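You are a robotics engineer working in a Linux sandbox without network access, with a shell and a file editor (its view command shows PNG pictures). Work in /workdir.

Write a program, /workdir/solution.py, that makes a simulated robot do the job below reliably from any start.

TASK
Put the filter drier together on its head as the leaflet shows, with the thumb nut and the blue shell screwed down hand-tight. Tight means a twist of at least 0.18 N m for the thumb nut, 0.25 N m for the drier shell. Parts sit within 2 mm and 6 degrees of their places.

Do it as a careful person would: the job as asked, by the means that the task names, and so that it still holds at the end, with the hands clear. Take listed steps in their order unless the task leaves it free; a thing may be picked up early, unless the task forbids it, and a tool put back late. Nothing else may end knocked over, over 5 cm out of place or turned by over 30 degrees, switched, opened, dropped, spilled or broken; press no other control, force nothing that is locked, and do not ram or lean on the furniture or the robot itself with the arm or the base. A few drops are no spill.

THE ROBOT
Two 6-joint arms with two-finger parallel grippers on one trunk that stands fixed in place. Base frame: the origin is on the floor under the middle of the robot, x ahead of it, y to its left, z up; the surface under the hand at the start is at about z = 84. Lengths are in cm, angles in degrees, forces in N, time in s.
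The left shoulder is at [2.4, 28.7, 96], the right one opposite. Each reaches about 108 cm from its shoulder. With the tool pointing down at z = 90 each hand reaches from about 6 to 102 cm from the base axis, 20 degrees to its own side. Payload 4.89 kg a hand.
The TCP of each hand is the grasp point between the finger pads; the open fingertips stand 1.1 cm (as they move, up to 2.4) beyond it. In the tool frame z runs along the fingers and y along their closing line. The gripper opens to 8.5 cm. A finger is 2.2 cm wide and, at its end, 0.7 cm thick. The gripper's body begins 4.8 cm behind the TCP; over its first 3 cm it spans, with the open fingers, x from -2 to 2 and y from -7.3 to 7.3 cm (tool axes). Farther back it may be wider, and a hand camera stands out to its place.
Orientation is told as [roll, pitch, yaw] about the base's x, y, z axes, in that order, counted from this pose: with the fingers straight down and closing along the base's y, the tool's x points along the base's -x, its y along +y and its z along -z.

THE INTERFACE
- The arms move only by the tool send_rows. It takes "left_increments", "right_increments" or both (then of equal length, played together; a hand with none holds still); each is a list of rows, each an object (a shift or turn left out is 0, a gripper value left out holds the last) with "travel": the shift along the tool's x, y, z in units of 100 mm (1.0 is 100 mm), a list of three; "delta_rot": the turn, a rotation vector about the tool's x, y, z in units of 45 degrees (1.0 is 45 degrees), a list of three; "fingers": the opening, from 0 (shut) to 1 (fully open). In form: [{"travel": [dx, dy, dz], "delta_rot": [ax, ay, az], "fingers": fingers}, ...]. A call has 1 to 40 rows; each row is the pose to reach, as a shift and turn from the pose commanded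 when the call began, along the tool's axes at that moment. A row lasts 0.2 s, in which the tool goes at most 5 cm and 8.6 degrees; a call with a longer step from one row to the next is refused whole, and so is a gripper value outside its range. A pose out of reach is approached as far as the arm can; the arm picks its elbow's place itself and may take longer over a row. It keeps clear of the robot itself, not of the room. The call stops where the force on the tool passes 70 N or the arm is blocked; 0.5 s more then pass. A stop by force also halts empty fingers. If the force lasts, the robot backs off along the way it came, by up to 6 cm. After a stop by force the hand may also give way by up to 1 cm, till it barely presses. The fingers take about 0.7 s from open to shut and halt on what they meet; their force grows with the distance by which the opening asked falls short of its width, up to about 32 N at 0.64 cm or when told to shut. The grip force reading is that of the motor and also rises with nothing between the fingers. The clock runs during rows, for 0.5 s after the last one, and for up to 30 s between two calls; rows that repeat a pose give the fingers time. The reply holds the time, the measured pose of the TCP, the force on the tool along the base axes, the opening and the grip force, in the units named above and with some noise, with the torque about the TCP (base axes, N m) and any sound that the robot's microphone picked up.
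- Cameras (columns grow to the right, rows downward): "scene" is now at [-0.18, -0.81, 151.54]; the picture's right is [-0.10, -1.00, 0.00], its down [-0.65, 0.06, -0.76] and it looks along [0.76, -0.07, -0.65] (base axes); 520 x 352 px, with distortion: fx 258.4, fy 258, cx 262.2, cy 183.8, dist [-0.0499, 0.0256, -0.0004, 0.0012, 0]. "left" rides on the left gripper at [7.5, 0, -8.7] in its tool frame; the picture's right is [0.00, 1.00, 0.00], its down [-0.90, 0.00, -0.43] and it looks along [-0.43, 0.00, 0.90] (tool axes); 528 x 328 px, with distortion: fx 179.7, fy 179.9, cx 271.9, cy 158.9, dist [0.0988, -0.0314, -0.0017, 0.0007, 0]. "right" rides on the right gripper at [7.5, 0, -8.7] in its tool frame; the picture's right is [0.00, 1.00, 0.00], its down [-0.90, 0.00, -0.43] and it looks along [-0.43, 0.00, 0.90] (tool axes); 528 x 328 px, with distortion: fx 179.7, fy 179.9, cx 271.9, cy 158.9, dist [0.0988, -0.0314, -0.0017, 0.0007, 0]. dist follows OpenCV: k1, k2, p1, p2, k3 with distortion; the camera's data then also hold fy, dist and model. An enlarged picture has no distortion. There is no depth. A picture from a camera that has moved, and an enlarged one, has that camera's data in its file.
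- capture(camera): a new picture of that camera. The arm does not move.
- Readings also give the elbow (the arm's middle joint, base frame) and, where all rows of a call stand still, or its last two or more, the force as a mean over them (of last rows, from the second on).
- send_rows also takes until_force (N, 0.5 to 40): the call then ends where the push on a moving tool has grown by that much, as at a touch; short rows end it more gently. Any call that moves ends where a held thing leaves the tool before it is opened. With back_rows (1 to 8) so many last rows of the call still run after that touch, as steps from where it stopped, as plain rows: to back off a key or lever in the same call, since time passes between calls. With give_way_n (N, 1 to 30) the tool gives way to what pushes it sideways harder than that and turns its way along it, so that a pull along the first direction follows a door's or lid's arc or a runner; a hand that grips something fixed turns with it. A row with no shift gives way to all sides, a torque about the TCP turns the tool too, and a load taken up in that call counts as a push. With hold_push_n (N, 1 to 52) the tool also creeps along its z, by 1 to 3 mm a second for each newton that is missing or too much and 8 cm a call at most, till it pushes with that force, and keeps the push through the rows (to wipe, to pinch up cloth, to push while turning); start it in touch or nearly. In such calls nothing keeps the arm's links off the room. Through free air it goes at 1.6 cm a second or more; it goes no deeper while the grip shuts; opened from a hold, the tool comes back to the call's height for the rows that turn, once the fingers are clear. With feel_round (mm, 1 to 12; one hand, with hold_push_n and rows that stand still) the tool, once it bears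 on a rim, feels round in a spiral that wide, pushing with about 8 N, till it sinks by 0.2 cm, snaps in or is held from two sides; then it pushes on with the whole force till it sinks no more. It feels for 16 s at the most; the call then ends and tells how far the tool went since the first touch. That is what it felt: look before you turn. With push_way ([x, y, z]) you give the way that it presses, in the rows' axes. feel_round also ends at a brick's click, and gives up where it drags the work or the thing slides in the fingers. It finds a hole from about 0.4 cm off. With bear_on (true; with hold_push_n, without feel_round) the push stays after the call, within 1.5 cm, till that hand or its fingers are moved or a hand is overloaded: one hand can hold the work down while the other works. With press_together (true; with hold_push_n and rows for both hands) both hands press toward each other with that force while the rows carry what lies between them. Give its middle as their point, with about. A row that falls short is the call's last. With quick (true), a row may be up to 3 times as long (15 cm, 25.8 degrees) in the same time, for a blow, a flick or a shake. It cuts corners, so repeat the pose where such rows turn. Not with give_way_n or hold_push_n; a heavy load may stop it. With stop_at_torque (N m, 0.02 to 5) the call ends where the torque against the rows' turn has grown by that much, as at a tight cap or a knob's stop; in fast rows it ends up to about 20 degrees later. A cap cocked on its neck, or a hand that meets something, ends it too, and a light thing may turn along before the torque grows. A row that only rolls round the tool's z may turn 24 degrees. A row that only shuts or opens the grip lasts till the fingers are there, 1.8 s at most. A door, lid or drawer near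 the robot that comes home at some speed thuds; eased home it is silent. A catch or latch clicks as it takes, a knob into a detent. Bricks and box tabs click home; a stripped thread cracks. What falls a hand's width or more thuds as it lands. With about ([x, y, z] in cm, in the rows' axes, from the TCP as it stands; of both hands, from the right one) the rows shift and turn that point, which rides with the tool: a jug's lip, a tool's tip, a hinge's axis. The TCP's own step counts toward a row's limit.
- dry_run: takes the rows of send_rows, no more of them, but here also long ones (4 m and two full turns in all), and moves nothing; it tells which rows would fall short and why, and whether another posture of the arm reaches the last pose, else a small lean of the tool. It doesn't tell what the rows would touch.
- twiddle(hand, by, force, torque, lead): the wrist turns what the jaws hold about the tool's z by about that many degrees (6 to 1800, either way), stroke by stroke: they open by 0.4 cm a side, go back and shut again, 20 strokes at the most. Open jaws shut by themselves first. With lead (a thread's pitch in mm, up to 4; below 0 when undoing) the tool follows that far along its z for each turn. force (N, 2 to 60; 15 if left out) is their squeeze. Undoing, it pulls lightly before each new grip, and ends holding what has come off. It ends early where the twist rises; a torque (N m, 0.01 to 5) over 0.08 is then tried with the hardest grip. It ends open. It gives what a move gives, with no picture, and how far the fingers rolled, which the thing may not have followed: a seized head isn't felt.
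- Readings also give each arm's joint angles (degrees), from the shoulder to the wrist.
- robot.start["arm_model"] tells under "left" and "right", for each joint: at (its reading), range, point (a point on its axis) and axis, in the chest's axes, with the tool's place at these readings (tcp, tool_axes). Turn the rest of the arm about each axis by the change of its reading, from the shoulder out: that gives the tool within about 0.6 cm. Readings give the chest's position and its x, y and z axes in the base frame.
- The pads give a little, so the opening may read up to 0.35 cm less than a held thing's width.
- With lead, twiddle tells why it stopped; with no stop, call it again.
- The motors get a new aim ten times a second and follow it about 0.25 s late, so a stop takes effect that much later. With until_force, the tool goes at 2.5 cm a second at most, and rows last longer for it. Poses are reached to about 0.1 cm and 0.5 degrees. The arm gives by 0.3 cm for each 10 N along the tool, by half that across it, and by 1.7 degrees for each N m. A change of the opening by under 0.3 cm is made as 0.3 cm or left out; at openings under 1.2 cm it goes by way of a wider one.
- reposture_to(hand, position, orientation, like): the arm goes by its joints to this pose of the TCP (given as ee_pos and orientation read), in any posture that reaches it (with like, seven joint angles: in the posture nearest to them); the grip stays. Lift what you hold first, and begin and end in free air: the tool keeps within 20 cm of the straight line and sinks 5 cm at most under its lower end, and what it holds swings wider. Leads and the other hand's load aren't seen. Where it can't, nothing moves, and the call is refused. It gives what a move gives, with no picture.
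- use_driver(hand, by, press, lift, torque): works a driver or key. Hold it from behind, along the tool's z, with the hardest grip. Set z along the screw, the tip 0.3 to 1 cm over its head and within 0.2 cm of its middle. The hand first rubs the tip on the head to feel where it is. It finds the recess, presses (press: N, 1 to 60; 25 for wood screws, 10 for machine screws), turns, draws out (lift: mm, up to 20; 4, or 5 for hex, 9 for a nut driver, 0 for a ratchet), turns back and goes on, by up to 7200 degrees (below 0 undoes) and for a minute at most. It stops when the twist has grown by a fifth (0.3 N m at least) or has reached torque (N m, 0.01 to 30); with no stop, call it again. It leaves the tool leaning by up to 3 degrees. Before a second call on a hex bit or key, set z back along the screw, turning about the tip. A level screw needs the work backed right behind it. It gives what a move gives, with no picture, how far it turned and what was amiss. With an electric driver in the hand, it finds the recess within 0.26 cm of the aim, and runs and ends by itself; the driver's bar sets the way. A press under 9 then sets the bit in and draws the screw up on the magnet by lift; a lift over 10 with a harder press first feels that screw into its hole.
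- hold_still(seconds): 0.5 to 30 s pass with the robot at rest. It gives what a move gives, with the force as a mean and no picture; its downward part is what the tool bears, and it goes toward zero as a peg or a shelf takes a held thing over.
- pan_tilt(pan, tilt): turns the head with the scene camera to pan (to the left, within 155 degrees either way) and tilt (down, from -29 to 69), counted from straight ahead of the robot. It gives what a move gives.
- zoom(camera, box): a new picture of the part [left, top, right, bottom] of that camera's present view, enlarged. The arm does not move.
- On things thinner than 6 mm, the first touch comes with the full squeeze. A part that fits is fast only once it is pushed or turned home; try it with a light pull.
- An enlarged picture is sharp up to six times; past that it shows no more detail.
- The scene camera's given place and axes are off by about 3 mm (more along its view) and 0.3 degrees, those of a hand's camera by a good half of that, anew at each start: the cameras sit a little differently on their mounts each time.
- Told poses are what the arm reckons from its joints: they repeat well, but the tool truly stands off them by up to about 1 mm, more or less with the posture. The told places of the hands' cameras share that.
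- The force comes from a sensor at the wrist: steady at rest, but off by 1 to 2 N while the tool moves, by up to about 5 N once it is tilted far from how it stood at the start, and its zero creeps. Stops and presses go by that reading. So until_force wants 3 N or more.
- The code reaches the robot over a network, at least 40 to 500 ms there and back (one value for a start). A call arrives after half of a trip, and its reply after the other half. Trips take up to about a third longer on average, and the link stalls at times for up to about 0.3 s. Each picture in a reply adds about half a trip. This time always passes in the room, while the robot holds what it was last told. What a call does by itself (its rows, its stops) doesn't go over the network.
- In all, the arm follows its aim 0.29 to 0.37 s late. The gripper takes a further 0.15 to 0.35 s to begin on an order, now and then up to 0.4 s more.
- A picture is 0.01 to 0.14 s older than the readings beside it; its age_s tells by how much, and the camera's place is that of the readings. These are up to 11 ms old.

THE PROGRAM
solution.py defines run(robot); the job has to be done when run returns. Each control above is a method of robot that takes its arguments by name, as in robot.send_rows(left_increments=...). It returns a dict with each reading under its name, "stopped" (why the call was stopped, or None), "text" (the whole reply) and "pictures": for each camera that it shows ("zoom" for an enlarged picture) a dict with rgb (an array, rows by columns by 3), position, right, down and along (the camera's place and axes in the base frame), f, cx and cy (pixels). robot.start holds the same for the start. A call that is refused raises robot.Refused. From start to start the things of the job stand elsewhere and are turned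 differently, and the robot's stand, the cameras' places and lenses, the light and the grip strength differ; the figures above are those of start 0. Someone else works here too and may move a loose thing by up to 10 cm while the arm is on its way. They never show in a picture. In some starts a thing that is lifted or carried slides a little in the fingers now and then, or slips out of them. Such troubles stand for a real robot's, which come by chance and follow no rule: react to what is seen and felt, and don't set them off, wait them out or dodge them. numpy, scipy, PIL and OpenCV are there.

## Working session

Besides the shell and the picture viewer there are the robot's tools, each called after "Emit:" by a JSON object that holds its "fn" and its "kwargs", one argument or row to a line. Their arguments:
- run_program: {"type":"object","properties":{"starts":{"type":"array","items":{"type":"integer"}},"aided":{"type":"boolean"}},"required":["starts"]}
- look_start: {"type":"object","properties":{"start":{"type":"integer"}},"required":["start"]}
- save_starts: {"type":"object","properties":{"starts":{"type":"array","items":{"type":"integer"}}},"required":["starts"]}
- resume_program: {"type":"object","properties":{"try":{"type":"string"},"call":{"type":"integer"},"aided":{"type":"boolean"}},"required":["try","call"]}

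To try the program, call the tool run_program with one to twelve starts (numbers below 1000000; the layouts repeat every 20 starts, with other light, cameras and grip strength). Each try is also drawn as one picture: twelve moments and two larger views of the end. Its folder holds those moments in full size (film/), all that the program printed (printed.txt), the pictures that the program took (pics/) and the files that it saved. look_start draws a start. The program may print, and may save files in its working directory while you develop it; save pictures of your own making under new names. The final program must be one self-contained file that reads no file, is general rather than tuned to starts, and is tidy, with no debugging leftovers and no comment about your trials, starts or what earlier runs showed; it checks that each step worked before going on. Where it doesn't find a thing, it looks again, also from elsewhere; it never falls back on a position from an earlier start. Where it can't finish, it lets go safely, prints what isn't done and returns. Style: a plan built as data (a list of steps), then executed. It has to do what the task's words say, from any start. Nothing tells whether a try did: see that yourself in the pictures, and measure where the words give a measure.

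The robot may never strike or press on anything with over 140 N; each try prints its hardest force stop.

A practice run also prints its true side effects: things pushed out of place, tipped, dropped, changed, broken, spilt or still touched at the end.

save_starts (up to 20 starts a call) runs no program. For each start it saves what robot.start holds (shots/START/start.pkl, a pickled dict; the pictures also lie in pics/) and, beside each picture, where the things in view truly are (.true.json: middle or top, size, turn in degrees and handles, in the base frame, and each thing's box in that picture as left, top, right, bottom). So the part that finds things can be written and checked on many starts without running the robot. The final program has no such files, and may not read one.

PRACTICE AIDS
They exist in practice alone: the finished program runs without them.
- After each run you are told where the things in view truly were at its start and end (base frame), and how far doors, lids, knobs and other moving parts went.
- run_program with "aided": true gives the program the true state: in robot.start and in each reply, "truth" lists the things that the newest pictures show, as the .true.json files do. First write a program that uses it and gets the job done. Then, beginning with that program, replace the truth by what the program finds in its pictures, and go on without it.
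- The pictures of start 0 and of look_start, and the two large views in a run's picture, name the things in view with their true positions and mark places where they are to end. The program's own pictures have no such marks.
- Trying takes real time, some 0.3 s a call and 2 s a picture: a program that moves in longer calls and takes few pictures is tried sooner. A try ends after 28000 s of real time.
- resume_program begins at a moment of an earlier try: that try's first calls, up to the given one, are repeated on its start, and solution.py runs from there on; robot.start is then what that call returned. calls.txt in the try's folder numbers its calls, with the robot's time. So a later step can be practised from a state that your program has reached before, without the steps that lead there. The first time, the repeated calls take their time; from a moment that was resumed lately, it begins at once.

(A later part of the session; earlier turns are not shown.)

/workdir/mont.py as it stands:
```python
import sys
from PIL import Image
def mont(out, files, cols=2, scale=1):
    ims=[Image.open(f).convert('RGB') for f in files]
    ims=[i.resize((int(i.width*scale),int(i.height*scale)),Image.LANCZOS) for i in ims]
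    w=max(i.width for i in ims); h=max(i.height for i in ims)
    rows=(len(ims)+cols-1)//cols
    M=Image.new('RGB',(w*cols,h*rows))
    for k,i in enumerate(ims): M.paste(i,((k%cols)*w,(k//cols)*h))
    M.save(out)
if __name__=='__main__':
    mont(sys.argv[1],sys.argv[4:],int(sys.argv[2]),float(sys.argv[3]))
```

Emit:
{"fn": "run_program", "kwargs": {
  "starts": [56,57,58,59,60,61,62,63,64,65]
}}

```text
start 56: the program ran to its end; ended at 837 s after 273 calls; force stops 0; side effects: none; picture: runs/043_start56/film.png
truly, at the start (base frame, cm): sealing ring middle [71.0, 16.0, 85.7], turned -90.0 degrees; strainer middle [87.9, 15.1, 84.6], turned 1.0 degrees; desiccant core middle [71.8, 8.3, 87.0], turned -76.0 degrees; thumb nut middle [69.1, -7.7, 84.7], turned -50.0 degrees; drier shell middle [63.4, 2.9, 86.9], turned 79.0 degrees; vice jaw middle [61.0, 41.0, 91.0], slid to 0.0 (shut 0.0, open 8.0); vice screw bar middle [53.5, 41.0, 88.6], turned to 0.0 degrees (shut 0.0, open 200.0)
truly, at the end (base frame, cm): sealing ring middle [80.0, 2.0, 87.8], turned -88.0 degrees; strainer middle [80.0, 1.9, 89.6], turned -6.0 degrees; desiccant core middle [80.1, 2.0, 93.2], turned -81.0 degrees; thumb nut middle [80.0, 2.0, 96.8], turned -21.0 degrees; drier shell middle [80.0, 2.0, 93.4], turned -161.0 degrees; vice screw bar middle [53.5, 41.0, 88.6], turned to 0.0 degrees (shut 0.0, open 200.0); vice jaw middle [61.0, 41.0, 91.0], slid to 0.0 (shut 0.0, open 8.0)
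truly, parts that move: vice jaw slides from 0 (shut) to 80 (open) mm: 0 at the start, 0 to 0 on the way, 0 at the end; vice screw bar turns from 0 (shut) to 200 (open) degrees: 0 at the start, 0 to 0 on the way, 0 at the end; left carton flap turns from 0 (shut) to 190 (open) degrees: 100 at the start, 100 to 100 on the way, 100 at the end; back carton flap turns from 0 (shut) to 190 (open) degrees: 104 at the start, 104 to 104 on the way, 104 at the end
put the desiccant core on: the desiccant core slipped out of the fingers
The thumb nut is down and has borne 0.23 N m.
The drier shell is down and has borne 0.38 N m.
The filter drier is assembled and tight.

start 57: the program ran to its end; ended at 747 s after 255 calls; force stops 0; side effects: none; picture: runs/043_start57/film.png
truly, at the start (base frame, cm): sealing ring middle [55.4, 1.3, 85.7], turned -93.0 degrees; strainer middle [64.0, -0.6, 84.6], turned 71.0 degrees; desiccant core middle [71.1, 11.5, 87.0], turned 140.0 degrees; thumb nut middle [73.8, -2.1, 84.7], turned -3.0 degrees; drier shell middle [67.4, -32.7, 86.9], turned -29.0 degrees; vice jaw middle [46.0, 26.0, 91.0], slid to 0.0 (shut 0.0, open 8.0); vice screw bar middle [38.5, 26.0, 88.6], turned to 0.0 degrees (shut 0.0, open 200.0); left carton flap middle [81.3, -52.5, 108.1], turned to 100.0 degrees (shut 0.0, open 190.0)
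truly, at the end (base frame, cm): sealing ring middle [65.1, -13.0, 87.8], turned -67.0 degrees; strainer middle [65.0, -13.0, 89.6], turned 45.0 degrees; desiccant core middle [65.0, -13.1, 93.2], turned 125.0 degrees; thumb nut middle [65.0, -13.0, 96.8], turned 11.0 degrees; drier shell middle [65.0, -13.0, 93.4], turned 158.0 degrees; vice jaw middle [46.0, 26.0, 91.0], slid to 0.0 (shut 0.0, open 8.0); vice screw bar middle [38.5, 26.0, 88.6], turned to 0.0 degrees (shut 0.0, open 200.0)
truly, parts that move: vice jaw slides from 0 (shut) to 80 (open) mm: 0 at the start, 0 to 0 on the way, 0 at the end; vice screw bar turns from 0 (shut) to 200 (open) degrees: 0 at the start, 0 to 0 on the way, 0 at the end; left carton flap turns from 0 (shut) to 190 (open) degrees: 100 at the start, 100 to 100 on the way, 100 at the end; back carton flap turns from 0 (shut) to 190 (open) degrees: 104 at the start, 104 to 104 on the way, 104 at the end; front carton flap turns from 0 (shut) to 190 (open) degrees: 98 at the start, 98 to 98 on the way, 98 at the end
put the strainer on: the strainer is not where it was seen
The thumb nut is down and has borne 0.27 N m.
The drier shell is down and has borne 0.38 N m.
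The filter drier is assembled and tight.

start 58: the program ran to its end; ended at 725 s after 243 calls; force stops 0; side effects: none; picture: runs/043_start58/film.png
truly, at the start (base frame, cm): sealing ring middle [56.0, 21.1, 85.7], turned -86.0 degrees; strainer middle [52.6, 6.7, 84.6], turned 73.0 degrees; desiccant core middle [60.0, 29.9, 87.0], turned 145.0 degrees; thumb nut middle [71.2, 17.5, 84.7], turned 138.0 degrees; drier shell middle [51.7, -5.7, 86.9], turned 156.0 degrees; vice jaw middle [46.0, 46.0, 91.0], slid to 0.0 (shut 0.0, open 8.0); vice screw bar middle [38.5, 46.0, 88.6], turned to 0.0 degrees (shut 0.0, open 200.0)
truly, at the end (base frame, cm): sealing ring middle [65.0, 6.9, 87.8], turned -115.0 degrees; strainer middle [65.0, 6.9, 89.6], turned 14.0 degrees; desiccant core middle [65.0, 6.9, 93.2], turned 130.0 degrees; thumb nut middle [65.0, 7.0, 96.8], turned 103.0 degrees; drier shell middle [65.0, 7.0, 93.5], turned -146.0 degrees; vice jaw middle [46.0, 46.0, 91.0], slid to 0.0 (shut 0.0, open 8.0); vice screw bar middle [38.5, 46.0, 88.6], turned to 0.0 degrees (shut 0.0, open 200.0)
truly, parts that move: vice jaw slides from 0 (shut) to 80 (open) mm: 0 at the start, 0 to 0 on the way, 0 at the end; vice screw bar turns from 0 (shut) to 200 (open) degrees: 0 at the start, 0 to 0 on the way, 0 at the end; left carton flap turns from 0 (shut) to 190 (open) degrees: 100 at the start, 100 to 100 on the way, 100 at the end; back carton flap turns from 0 (shut) to 190 (open) degrees: 104 at the start, 104 to 104 on the way, 104 at the end; front carton flap turns from 0 (shut) to 190 (open) degrees: 98 at the start, 98 to 98 on the way, 98 at the end
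put the strainer on: the strainer is not where it was seen
The thumb nut is down and has borne 0.27 N m.
The drier shell is down and has borne 0.38 N m.
The filter drier is assembled and tight.

start 59: the program ran to its end; ended at 769 s after 255 calls; force stops 0; side effects: none; picture: runs/043_start59/film.png
truly, at the start (base frame, cm): sealing ring middle [61.0, 1.0, 85.7], turned -90.0 degrees; strainer middle [83.1, -4.0, 84.6], turned 178.0 degrees; desiccant core middle [55.1, -8.3, 87.0], turned -70.0 degrees; thumb nut middle [64.0, -27.3, 84.7], turned 24.0 degrees; drier shell middle [77.8, -23.3, 86.9], turned -17.0 degrees; vice jaw middle [51.0, 26.0, 91.0], slid to 0.0 (shut 0.0, open 8.0); vice screw bar middle [43.5, 26.0, 88.6], turned to 0.0 degrees (shut 0.0, open 200.0)
truly, at the end (base frame, cm): sealing ring middle [70.0, -13.1, 87.8], turned -91.0 degrees; desiccant core middle [70.0, -13.0, 93.2], turned -70.0 degrees; thumb nut middle [70.0, -13.0, 96.9], turned 55.0 degrees; drier shell middle [70.0, -13.0, 93.4], turned -76.0 degrees; vice screw bar middle [43.5, 26.0, 88.6], turned to 0.0 degrees (shut 0.0, open 200.0); vice jaw middle [51.0, 26.0, 91.0], slid to 0.0 (shut 0.0, open 8.0)
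truly, parts that move: vice jaw slides from 0 (shut) to 80 (open) mm: 0 at the start, 0 to 0 on the way, 0 at the end; vice screw bar turns from 0 (shut) to 200 (open) degrees: 0 at the start, 0 to 0 on the way, 0 at the end; left carton flap turns from 0 (shut) to 190 (open) degrees: 100 at the start, 100 to 100 on the way, 100 at the end; back carton flap turns from 0 (shut) to 190 (open) degrees: 104 at the start, 104 to 104 on the way, 104 at the end
put the desiccant core on: the fingers did not get a hold on the desiccant core
The thumb nut is down and has borne 0.27 N m.
The drier shell is down and has borne 0.38 N m.
The filter drier is assembled and tight.

start 60: the program ran to its end; ended at 724 s after 247 calls; force stops 0; side effects: none; picture: runs/043_start60/film.png
truly, at the start (base frame, cm): sealing ring middle [66.7, 0.8, 85.7], turned -87.0 degrees; strainer middle [85.0, 1.5, 84.6], turned -39.0 degrees; desiccant core middle [82.1, 15.4, 87.0], turned -147.0 degrees; thumb nut middle [73.8, 0.4, 84.7], turned -122.0 degrees; drier shell middle [61.8, -19.7, 86.9], turned -116.0 degrees; vice jaw middle [56.0, 26.0, 91.0], slid to 0.0 (shut 0.0, open 8.0); vice screw bar middle [48.5, 26.0, 88.6], turned to 0.0 degrees (shut 0.0, open 200.0)
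truly, at the end (base frame, cm): sealing ring middle [75.0, -13.0, 87.8], turned -85.0 degrees; desiccant core middle [75.1, -13.0, 93.2], turned -162.0 degrees; thumb nut middle [75.0, -13.0, 96.8], turned -108.0 degrees; drier shell middle [75.0, -13.0, 93.4], turned -167.0 degrees; vice screw bar middle [48.5, 26.0, 88.6], turned to 0.0 degrees (shut 0.0, open 200.0); vice jaw middle [56.0, 26.0, 91.0], slid to 0.0 (shut 0.0, open 8.0)
truly, parts that move: vice jaw slides from 0 (shut) to 80 (open) mm: 0 at the start, 0 to 0 on the way, 0 at the end; vice screw bar turns from 0 (shut) to 200 (open) degrees: 0 at the start, 0 to 0 on the way, 0 at the end; left carton flap turns from 0 (shut) to 190 (open) degrees: 100 at the start, 100 to 100 on the way, 100 at the end; back carton flap turns from 0 (shut) to 190 (open) degrees: 104 at the start, 104 to 104 on the way, 104 at the end
The thumb nut is down and has borne 0.27 N m.
The drier shell is down and has borne 0.38 N m.
The filter drier is assembled and tight.

start 61: the program ran to its end; ended at 749 s after 256 calls; force stops 0; side effects: none; picture: runs/043_start61/film.png
truly, at the start (base frame, cm): sealing ring middle [51.0, 11.0, 85.7], turned -90.0 degrees; strainer middle [45.8, -2.7, 84.6], turned -153.0 degrees; desiccant core middle [43.5, 17.9, 87.0], turned -75.0 degrees; thumb nut middle [56.7, -15.7, 84.7], turned 154.0 degrees; drier shell middle [72.3, -22.5, 86.9], turned -137.0 degrees; vice jaw middle [41.0, 36.0, 91.0], slid to 0.0 (shut 0.0, open 8.0); vice screw bar middle [33.5, 36.0, 88.6], turned to 0.0 degrees (shut 0.0, open 200.0); left carton flap middle [76.3, -42.5, 108.1], turned to 100.0 degrees (shut 0.0, open 190.0)
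truly, at the end (base frame, cm): sealing ring middle [60.0, -3.0, 87.8], turned -72.0 degrees; strainer middle [60.0, -3.1, 89.6], turned -137.0 degrees; desiccant core middle [59.9, -3.1, 93.2], turned -90.0 degrees; thumb nut middle [60.0, -3.0, 96.9], turned -175.0 degrees; drier shell middle [60.0, -3.0, 93.4], turned -156.0 degrees; vice jaw middle [41.0, 36.0, 91.0], slid to 0.0 (shut 0.0, open 8.0); vice screw bar middle [33.5, 36.0, 88.6], turned to 0.0 degrees (shut 0.0, open 200.0); left carton flap middle [76.3, -42.5, 108.1], turned to 100.0 degrees (shut 0.0, open 190.0)
truly, parts that move: vice jaw slides from 0 (shut) to 80 (open) mm: 0 at the start, 0 to 0 on the way, 0 at the end; vice screw bar turns from 0 (shut) to 200 (open) degrees: 0 at the start, 0 to 0 on the way, 0 at the end; left carton flap turns from 0 (shut) to 190 (open) degrees: 100 at the start, 100 to 100 on the way, 100 at the end; back carton flap turns from 0 (shut) to 190 (open) degrees: 104 at the start, 104 to 104 on the way, 104 at the end; front carton flap turns from 0 (shut) to 190 (open) degrees: 98 at the start, 98 to 98 on the way, 98 at the end; right carton flap turns from 0 (shut) to 190 (open) degrees: 96 at the start, 96 to 96 on the way, 96 at the end; manual cover turns from 0 (shut) to 180 (open) degrees: -0 at the start, -0 to -0 on the way, -0 at the end
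The thumb nut is down and has borne 0.27 N m.
The drier shell is down and has borne 0.38 N m.
The filter drier is assembled and tight.

start 62: the program ran to its end; ended at 837 s after 238 calls; force stops 0; side effects: none; picture: runs/043_start62/film.png
truly, at the start (base frame, cm): sealing ring middle [51.2, 15.5, 85.7], turned -91.0 degrees; strainer middle [53.3, -17.6, 84.6], turned -47.0 degrees; desiccant core middle [47.5, -1.5, 87.0], turned 90.0 degrees; thumb nut middle [61.7, 15.9, 84.7], turned -177.0 degrees; drier shell middle [41.3, 10.0, 86.9], turned -53.0 degrees; left carton flap middle [76.3, -37.5, 108.1], turned to 100.0 degrees (shut 0.0, open 190.0); vice jaw middle [41.0, 41.0, 91.0], slid to 0.0 (shut 0.0, open 8.0); vice screw bar middle [33.5, 41.0, 88.6], turned to 0.0 degrees (shut 0.0, open 200.0); back carton flap middle [93.1, -32.3, 108.1], turned to 104.0 degrees (shut 0.0, open 190.0)
truly, at the end (base frame, cm): sealing ring middle [60.0, 2.0, 87.8], turned -74.0 degrees; strainer middle [60.0, 2.0, 89.6], turned -3.0 degrees; desiccant core middle [60.1, 2.0, 93.2], turned 88.0 degrees; thumb nut middle [60.0, 2.0, 96.8], turned -178.0 degrees; drier shell middle [60.0, 2.0, 93.4], turned 164.0 degrees; vice jaw middle [41.0, 41.0, 91.0], slid to 0.0 (shut 0.0, open 8.0); vice screw bar middle [33.5, 41.0, 88.6], turned to 0.0 degrees (shut 0.0, open 200.0); left carton flap middle [76.3, -37.5, 108.1], turned to 100.0 degrees (shut 0.0, open 190.0)
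truly, parts that move: left carton flap turns from 0 (shut) to 190 (open) degrees: 100 at the start, 100 to 100 on the way, 100 at the end; vice jaw slides from 0 (shut) to 80 (open) mm: 0 at the start, 0 to 0 on the way, 0 at the end; vice screw bar turns from 0 (shut) to 200 (open) degrees: 0 at the start, 0 to 0 on the way, 0 at the end; back carton flap turns from 0 (shut) to 190 (open) degrees: 104 at the start, 104 to 104 on the way, 104 at the end
The thumb nut is down and has borne 0.27 N m.
The drier shell is down and has borne 0.38 N m.
The filter drier is assembled and tight.

start 63: the program ran to its end; ended at 724 s after 232 calls; force stops 0; side effects: none; picture: runs/043_start63/film.png
truly, at the start (base frame, cm): sealing ring middle [66.0, 11.0, 85.7], turned -90.0 degrees; strainer middle [63.8, -0.7, 84.6], turned 90.0 degrees; desiccant core middle [80.6, 7.0, 87.0], turned -126.0 degrees; thumb nut middle [57.9, -3.5, 84.7], turned -177.0 degrees; drier shell middle [76.8, -13.6, 86.9], turned 157.0 degrees; vice jaw middle [56.0, 36.0, 91.0], slid to 0.0 (shut 0.0, open 8.0); vice screw bar middle [48.5, 36.0, 88.6], turned to 0.0 degrees (shut 0.0, open 200.0)
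truly, at the end (base frame, cm): sealing ring middle [75.0, -3.0, 87.8], turned -75.0 degrees; strainer middle [75.0, -3.0, 89.6], turned 71.0 degrees; desiccant core middle [75.0, -3.1, 93.2], turned -141.0 degrees; thumb nut middle [75.0, -3.0, 96.8], turned 180.0 degrees; drier shell middle [75.0, -3.0, 93.4], turned 149.0 degrees; vice screw bar middle [48.5, 36.0, 88.6], turned to 0.0 degrees (shut 0.0, open 200.0); vice jaw middle [56.0, 36.0, 91.0], slid to 0.0 (shut 0.0, open 8.0)
truly, parts that move: vice jaw slides from 0 (shut) to 80 (open) mm: 0 at the start, 0 to 0 on the way, 0 at the end; vice screw bar turns from 0 (shut) to 200 (open) degrees: 0 at the start, 0 to 0 on the way, 0 at the end; left carton flap turns from 0 (shut) to 190 (open) degrees: 100 at the start, 100 to 100 on the way, 100 at the end; back carton flap turns from 0 (shut) to 190 (open) degrees: 104 at the start, 104 to 104 on the way, 104 at the end
The thumb nut is down and has borne 0.27 N m.
The drier shell is down and has borne 0.38 N m.
The filter drier is assembled and tight.

start 64: the program ran to its end; ended at 896 s after 309 calls; force stops 0; side effects: none; picture: runs/043_start64/film.png
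truly, at the start (base frame, cm): sealing ring middle [55.9, 5.8, 85.7], turned -93.0 degrees; strainer middle [52.3, -15.8, 84.6], turned 82.0 degrees; desiccant core middle [57.3, 16.7, 87.0], turned 136.0 degrees; thumb nut middle [54.4, -9.6, 84.7], turned 116.0 degrees; drier shell middle [76.9, 1.3, 86.9], turned 141.0 degrees; vice jaw middle [46.0, 31.0, 91.0], slid to 0.0 (shut 0.0, open 8.0); vice screw bar middle [38.5, 31.0, 88.6], turned to 0.0 degrees (shut 0.0, open 200.0); left carton flap middle [81.3, -47.5, 108.1], turned to 100.0 degrees (shut 0.0, open 190.0)
truly, at the end (base frame, cm): sealing ring middle [65.0, -8.0, 87.8], turned -78.0 degrees; strainer middle [65.0, -8.0, 89.6], turned 32.0 degrees; desiccant core middle [64.9, -8.0, 93.2], turned 118.0 degrees; thumb nut middle [65.0, -8.0, 96.9], turned -159.0 degrees; drier shell middle [65.0, -8.0, 93.4], turned -166.0 degrees; vice jaw middle [46.0, 31.0, 91.0], slid to 0.0 (shut 0.0, open 8.0); vice screw bar middle [38.5, 31.0, 88.6], turned to 0.0 degrees (shut 0.0, open 200.0)
truly, parts that move: vice jaw slides from 0 (shut) to 80 (open) mm: 0 at the start, 0 to 0 on the way, 0 at the end; vice screw bar turns from 0 (shut) to 200 (open) degrees: 0 at the start, 0 to 0 on the way, 0 at the end; left carton flap turns from 0 (shut) to 190 (open) degrees: 100 at the start, 100 to 100 on the way, 100 at the end; back carton flap turns from 0 (shut) to 190 (open) degrees: 104 at the start, 104 to 104 on the way, 104 at the end
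put the desiccant core on: the desiccant core slipped out of the fingers
put the thumb nut on: the thumb nut slipped out of the fingers
The thumb nut is down and has borne 0.27 N m.
The drier shell is down and has borne 0.38 N m.
The filter drier is assembled and tight.

start 65: the program ran to its end; ended at 915 s after 315 calls; force stops 0; side effects: none; picture: runs/043_start65/film.png
truly, at the start (base frame, cm): sealing ring middle [51.0, 21.0, 85.7], turned -90.0 degrees; strainer middle [48.8, 14.2, 84.6], turned -29.0 degrees; desiccant core middle [53.7, -2.6, 87.0], turned 18.0 degrees; thumb nut middle [47.0, 7.4, 84.7], turned 14.0 degrees; drier shell middle [51.8, -13.0, 86.9], turned 33.0 degrees; vice jaw middle [41.0, 46.0, 91.0], slid to 0.0 (shut 0.0, open 8.0); left carton flap middle [76.3, -32.5, 108.1], turned to 100.0 degrees (shut 0.0, open 190.0); vice screw bar middle [33.5, 46.0, 88.6], turned to 0.0 degrees (shut 0.0, open 200.0)
truly, at the end (base frame, cm): sealing ring middle [60.0, 6.9, 87.8], turned -88.0 degrees; strainer middle [60.0, 7.0, 89.6], turned -12.0 degrees; desiccant core middle [60.1, 7.0, 93.2], turned 33.0 degrees; thumb nut middle [60.0, 7.0, 96.8], turned 12.0 degrees; drier shell middle [60.0, 7.0, 93.4], turned -137.0 degrees; vice jaw middle [41.0, 46.0, 91.0], slid to 0.0 (shut 0.0, open 8.0); vice screw bar middle [33.5, 46.0, 88.6], turned to 0.0 degrees (shut 0.0, open 200.0)
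truly, parts that move: vice jaw slides from 0 (shut) to 80 (open) mm: 0 at the start, 0 to 0 on the way, 0 at the end; left carton flap turns from 0 (shut) to 190 (open) degrees: 100 at the start, 100 to 100 on the way, 100 at the end; vice screw bar turns from 0 (shut) to 200 (open) degrees: 0 at the start, 0 to 0 on the way, 0 at the end; back carton flap turns from 0 (shut) to 190 (open) degrees: 104 at the start, 104 to 104 on the way, 104 at the end
put the strainer on: the strainer slipped out of the fingers
put the strainer on: the strainer slipped out of the fingers
The thumb nut is down and has borne 0.27 N m.
put the shell on: the drier shell slipped out of the fingers
The drier shell is down and has borne 0.38 N m.
The filter drier is assembled and tight.
```

View /workdir/runs/043_start59/film.png

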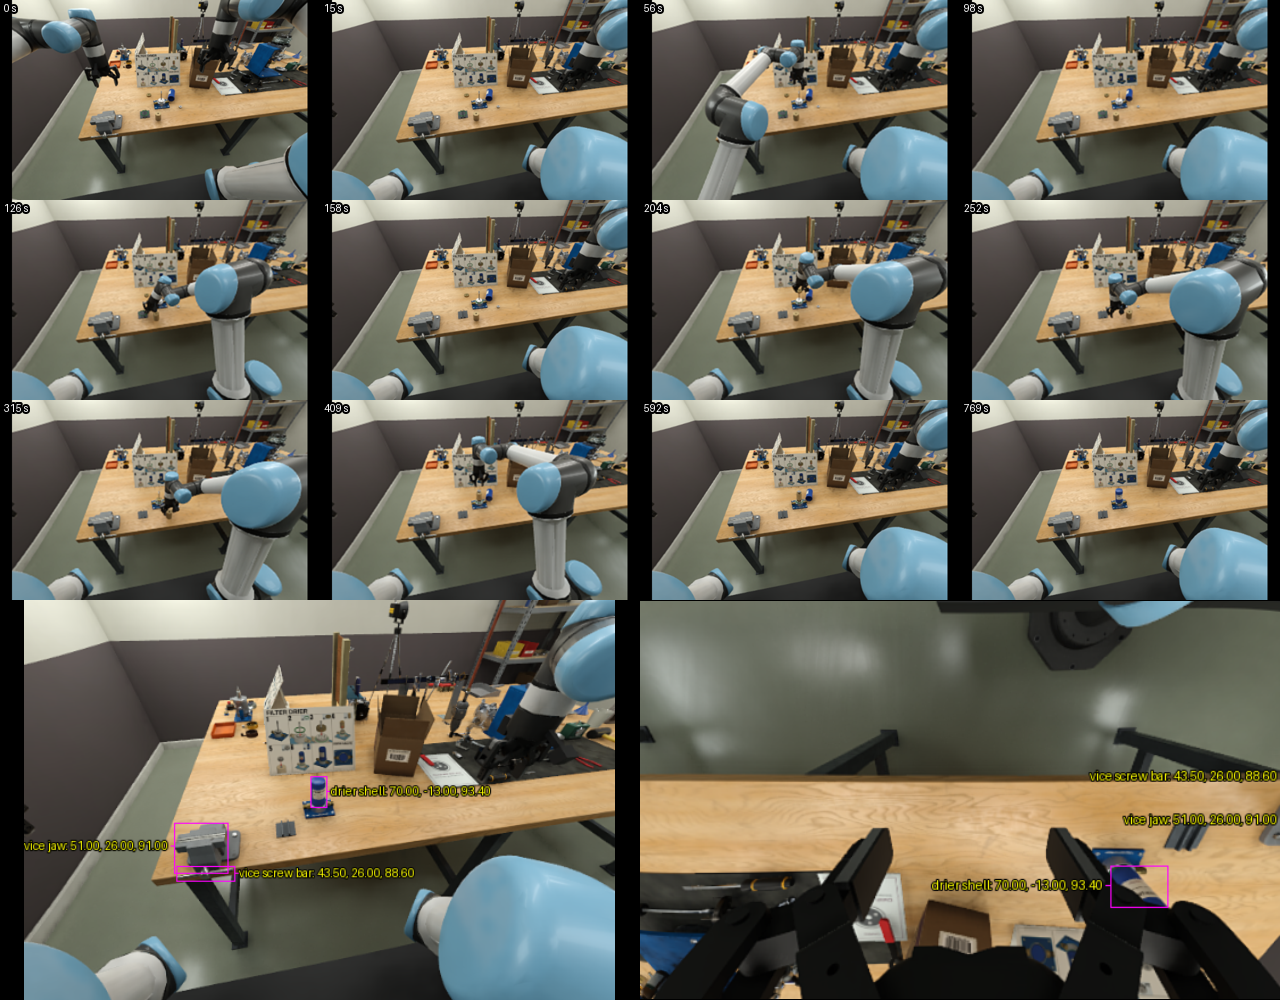

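View /workdir/runs/043_start60/film.png

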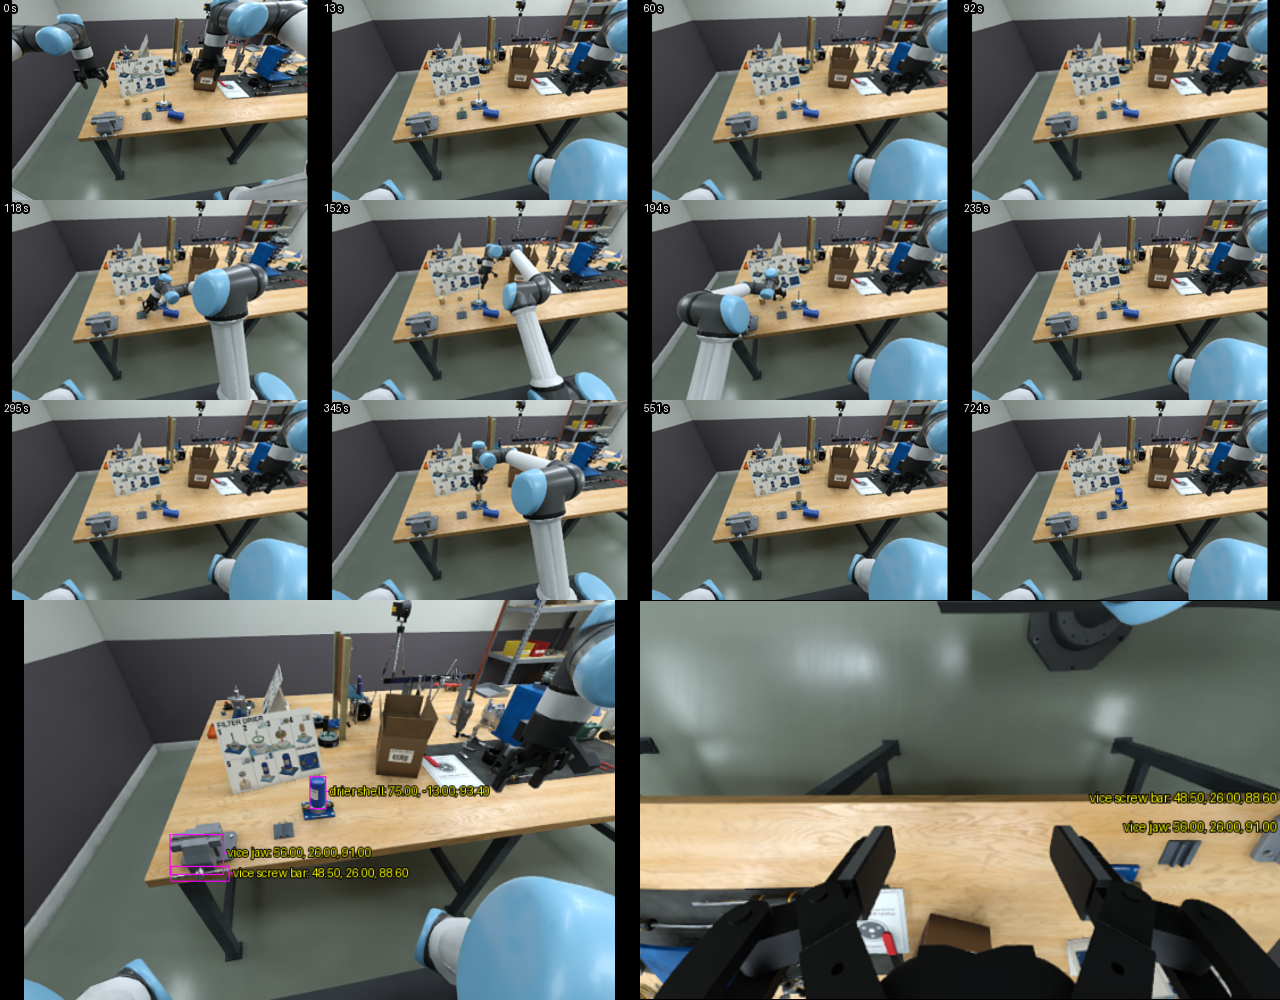

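```bash
cd /workdir; ls runs/043_start59/pics | grep -v json | tr '\n' ' '; echo; ls runs/043_start60/pics | grep -v json | tr '\n' ' '
```

```text
000_left.png 000_right.png 000_scene.png 005_scene.png 006_zoom.png 007_zoom.png 008_zoom.png 009_zoom.png 011_scene.png 012_zoom.png 013_scene.png 014_zoom.png 015_zoom.png 016_zoom.png 017_zoom.png 018_zoom.png 019_zoom.png 023_zoom.png 026_zoom.png 029_zoom.png 031_zoom.png 034_zoom.png 040_zoom.png 043_zoom.png 045_zoom.png 048_zoom.png 050_zoom.png 053_scene.png 054_zoom.png 055_zoom.png 056_zoom.png 057_zoom.png 058_zoom.png 059_zoom.png 063_zoom.png 084_zoom.png 086_scene.png 087_zoom.png 088_zoom.png 089_zoom.png 090_zoom.png 091_zoom.png 092_zoom.png 096_zoom.png 107_zoom.png 109_zoom.png 122_zoom.png 124_scene.png 125_zoom.png 126_zoom.png 127_zoom.png 128_zoom.png 129_zoom.png 130_zoom.png 134_zoom.png 145_scene.png 146_zoom.png 147_zoom.png 148_zoom.png 149_zoom.png 150_zoom.png 151_zoom.png 154_zoom.png 158_zoom.png 162_zoom.png 172_zoom.png 174_zoom.png 185_zoom.png 187_scene.png 188_zoom.png 189_zoom.png 190_zoom.png 191_zoom.png 192_zoom.png 193_zoom.png 195_zoom.png 198_zoom.png 208_zoom.png 210_zoom.png 222_zoom.png 241_zoom.png 243_scene.png 244_zoom.png 245_zoom.png 246_zoom.png 247_zoom.png 248_zoom.png 249_zoom.png 251_zoom.png 254_zoom.png 262_zoom.png 265_zoom.png 277_zoom.png 290_zoom.png 
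000_left.png 000_right.png 000_scene.png 005_scene.png 006_zoom.png 007_zoom.png 008_zoom.png 009_zoom.png 011_scene.png 012_zoom.png 013_scene.png 014_zoom.png 015_zoom.png 016_zoom.png 017_zoom.png 018_zoom.png 019_zoom.png 023_zoom.png 026_zoom.png 029_zoom.png 031_zoom.png 034_zoom.png 040_zoom.png 043_zoom.png 045_zoom.png 048_zoom.png 050_zoom.png 053_scene.png 054_zoom.png 055_zoom.png 056_zoom.png 057_zoom.png 058_zoom.png 059_zoom.png 063_zoom.png 086_zoom.png 097_zoom.png 100_scene.png 101_zoom.png 102_zoom.png 103_zoom.png 104_zoom.png 105_zoom.png 106_zoom.png 110_zoom.png 120_zoom.png 123_zoom.png 135_zoom.png 138_scene.png 139_zoom.png 140_zoom.png 141_zoom.png 142_zoom.png 143_zoom.png 144_zoom.png 148_zoom.png 158_zoom.png 160_zoom.png 172_zoom.png 175_scene.png 176_zoom.png 177_zoom.png 178_zoom.png 179_zoom.png 180_zoom.png 181_zoom.png 183_zoom.png 188_zoom.png 198_zoom.png 200_zoom.png 212_zoom.png 232_zoom.png 234_scene.png 235_zoom.png 236_zoom.png 237_zoom.png 238_zoom.png 239_zoom.png 240_zoom.png 242_zoom.png 246_zoom.png 256_zoom.png 258_zoom.png 272_zoom.png 284_zoom.png 
```

```bash
cd /workdir && python3 mont.py v/chk5960.png 4 0.6 runs/043_start59/pics/{122,185,241,290}_zoom.png runs/043_start60/pics/{135,172,232,284}_zoom.png && python3 -c "
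from PIL import Image;print(Image.open('v/chk5960.png').size)"
```

```text
(1264, 392)
```

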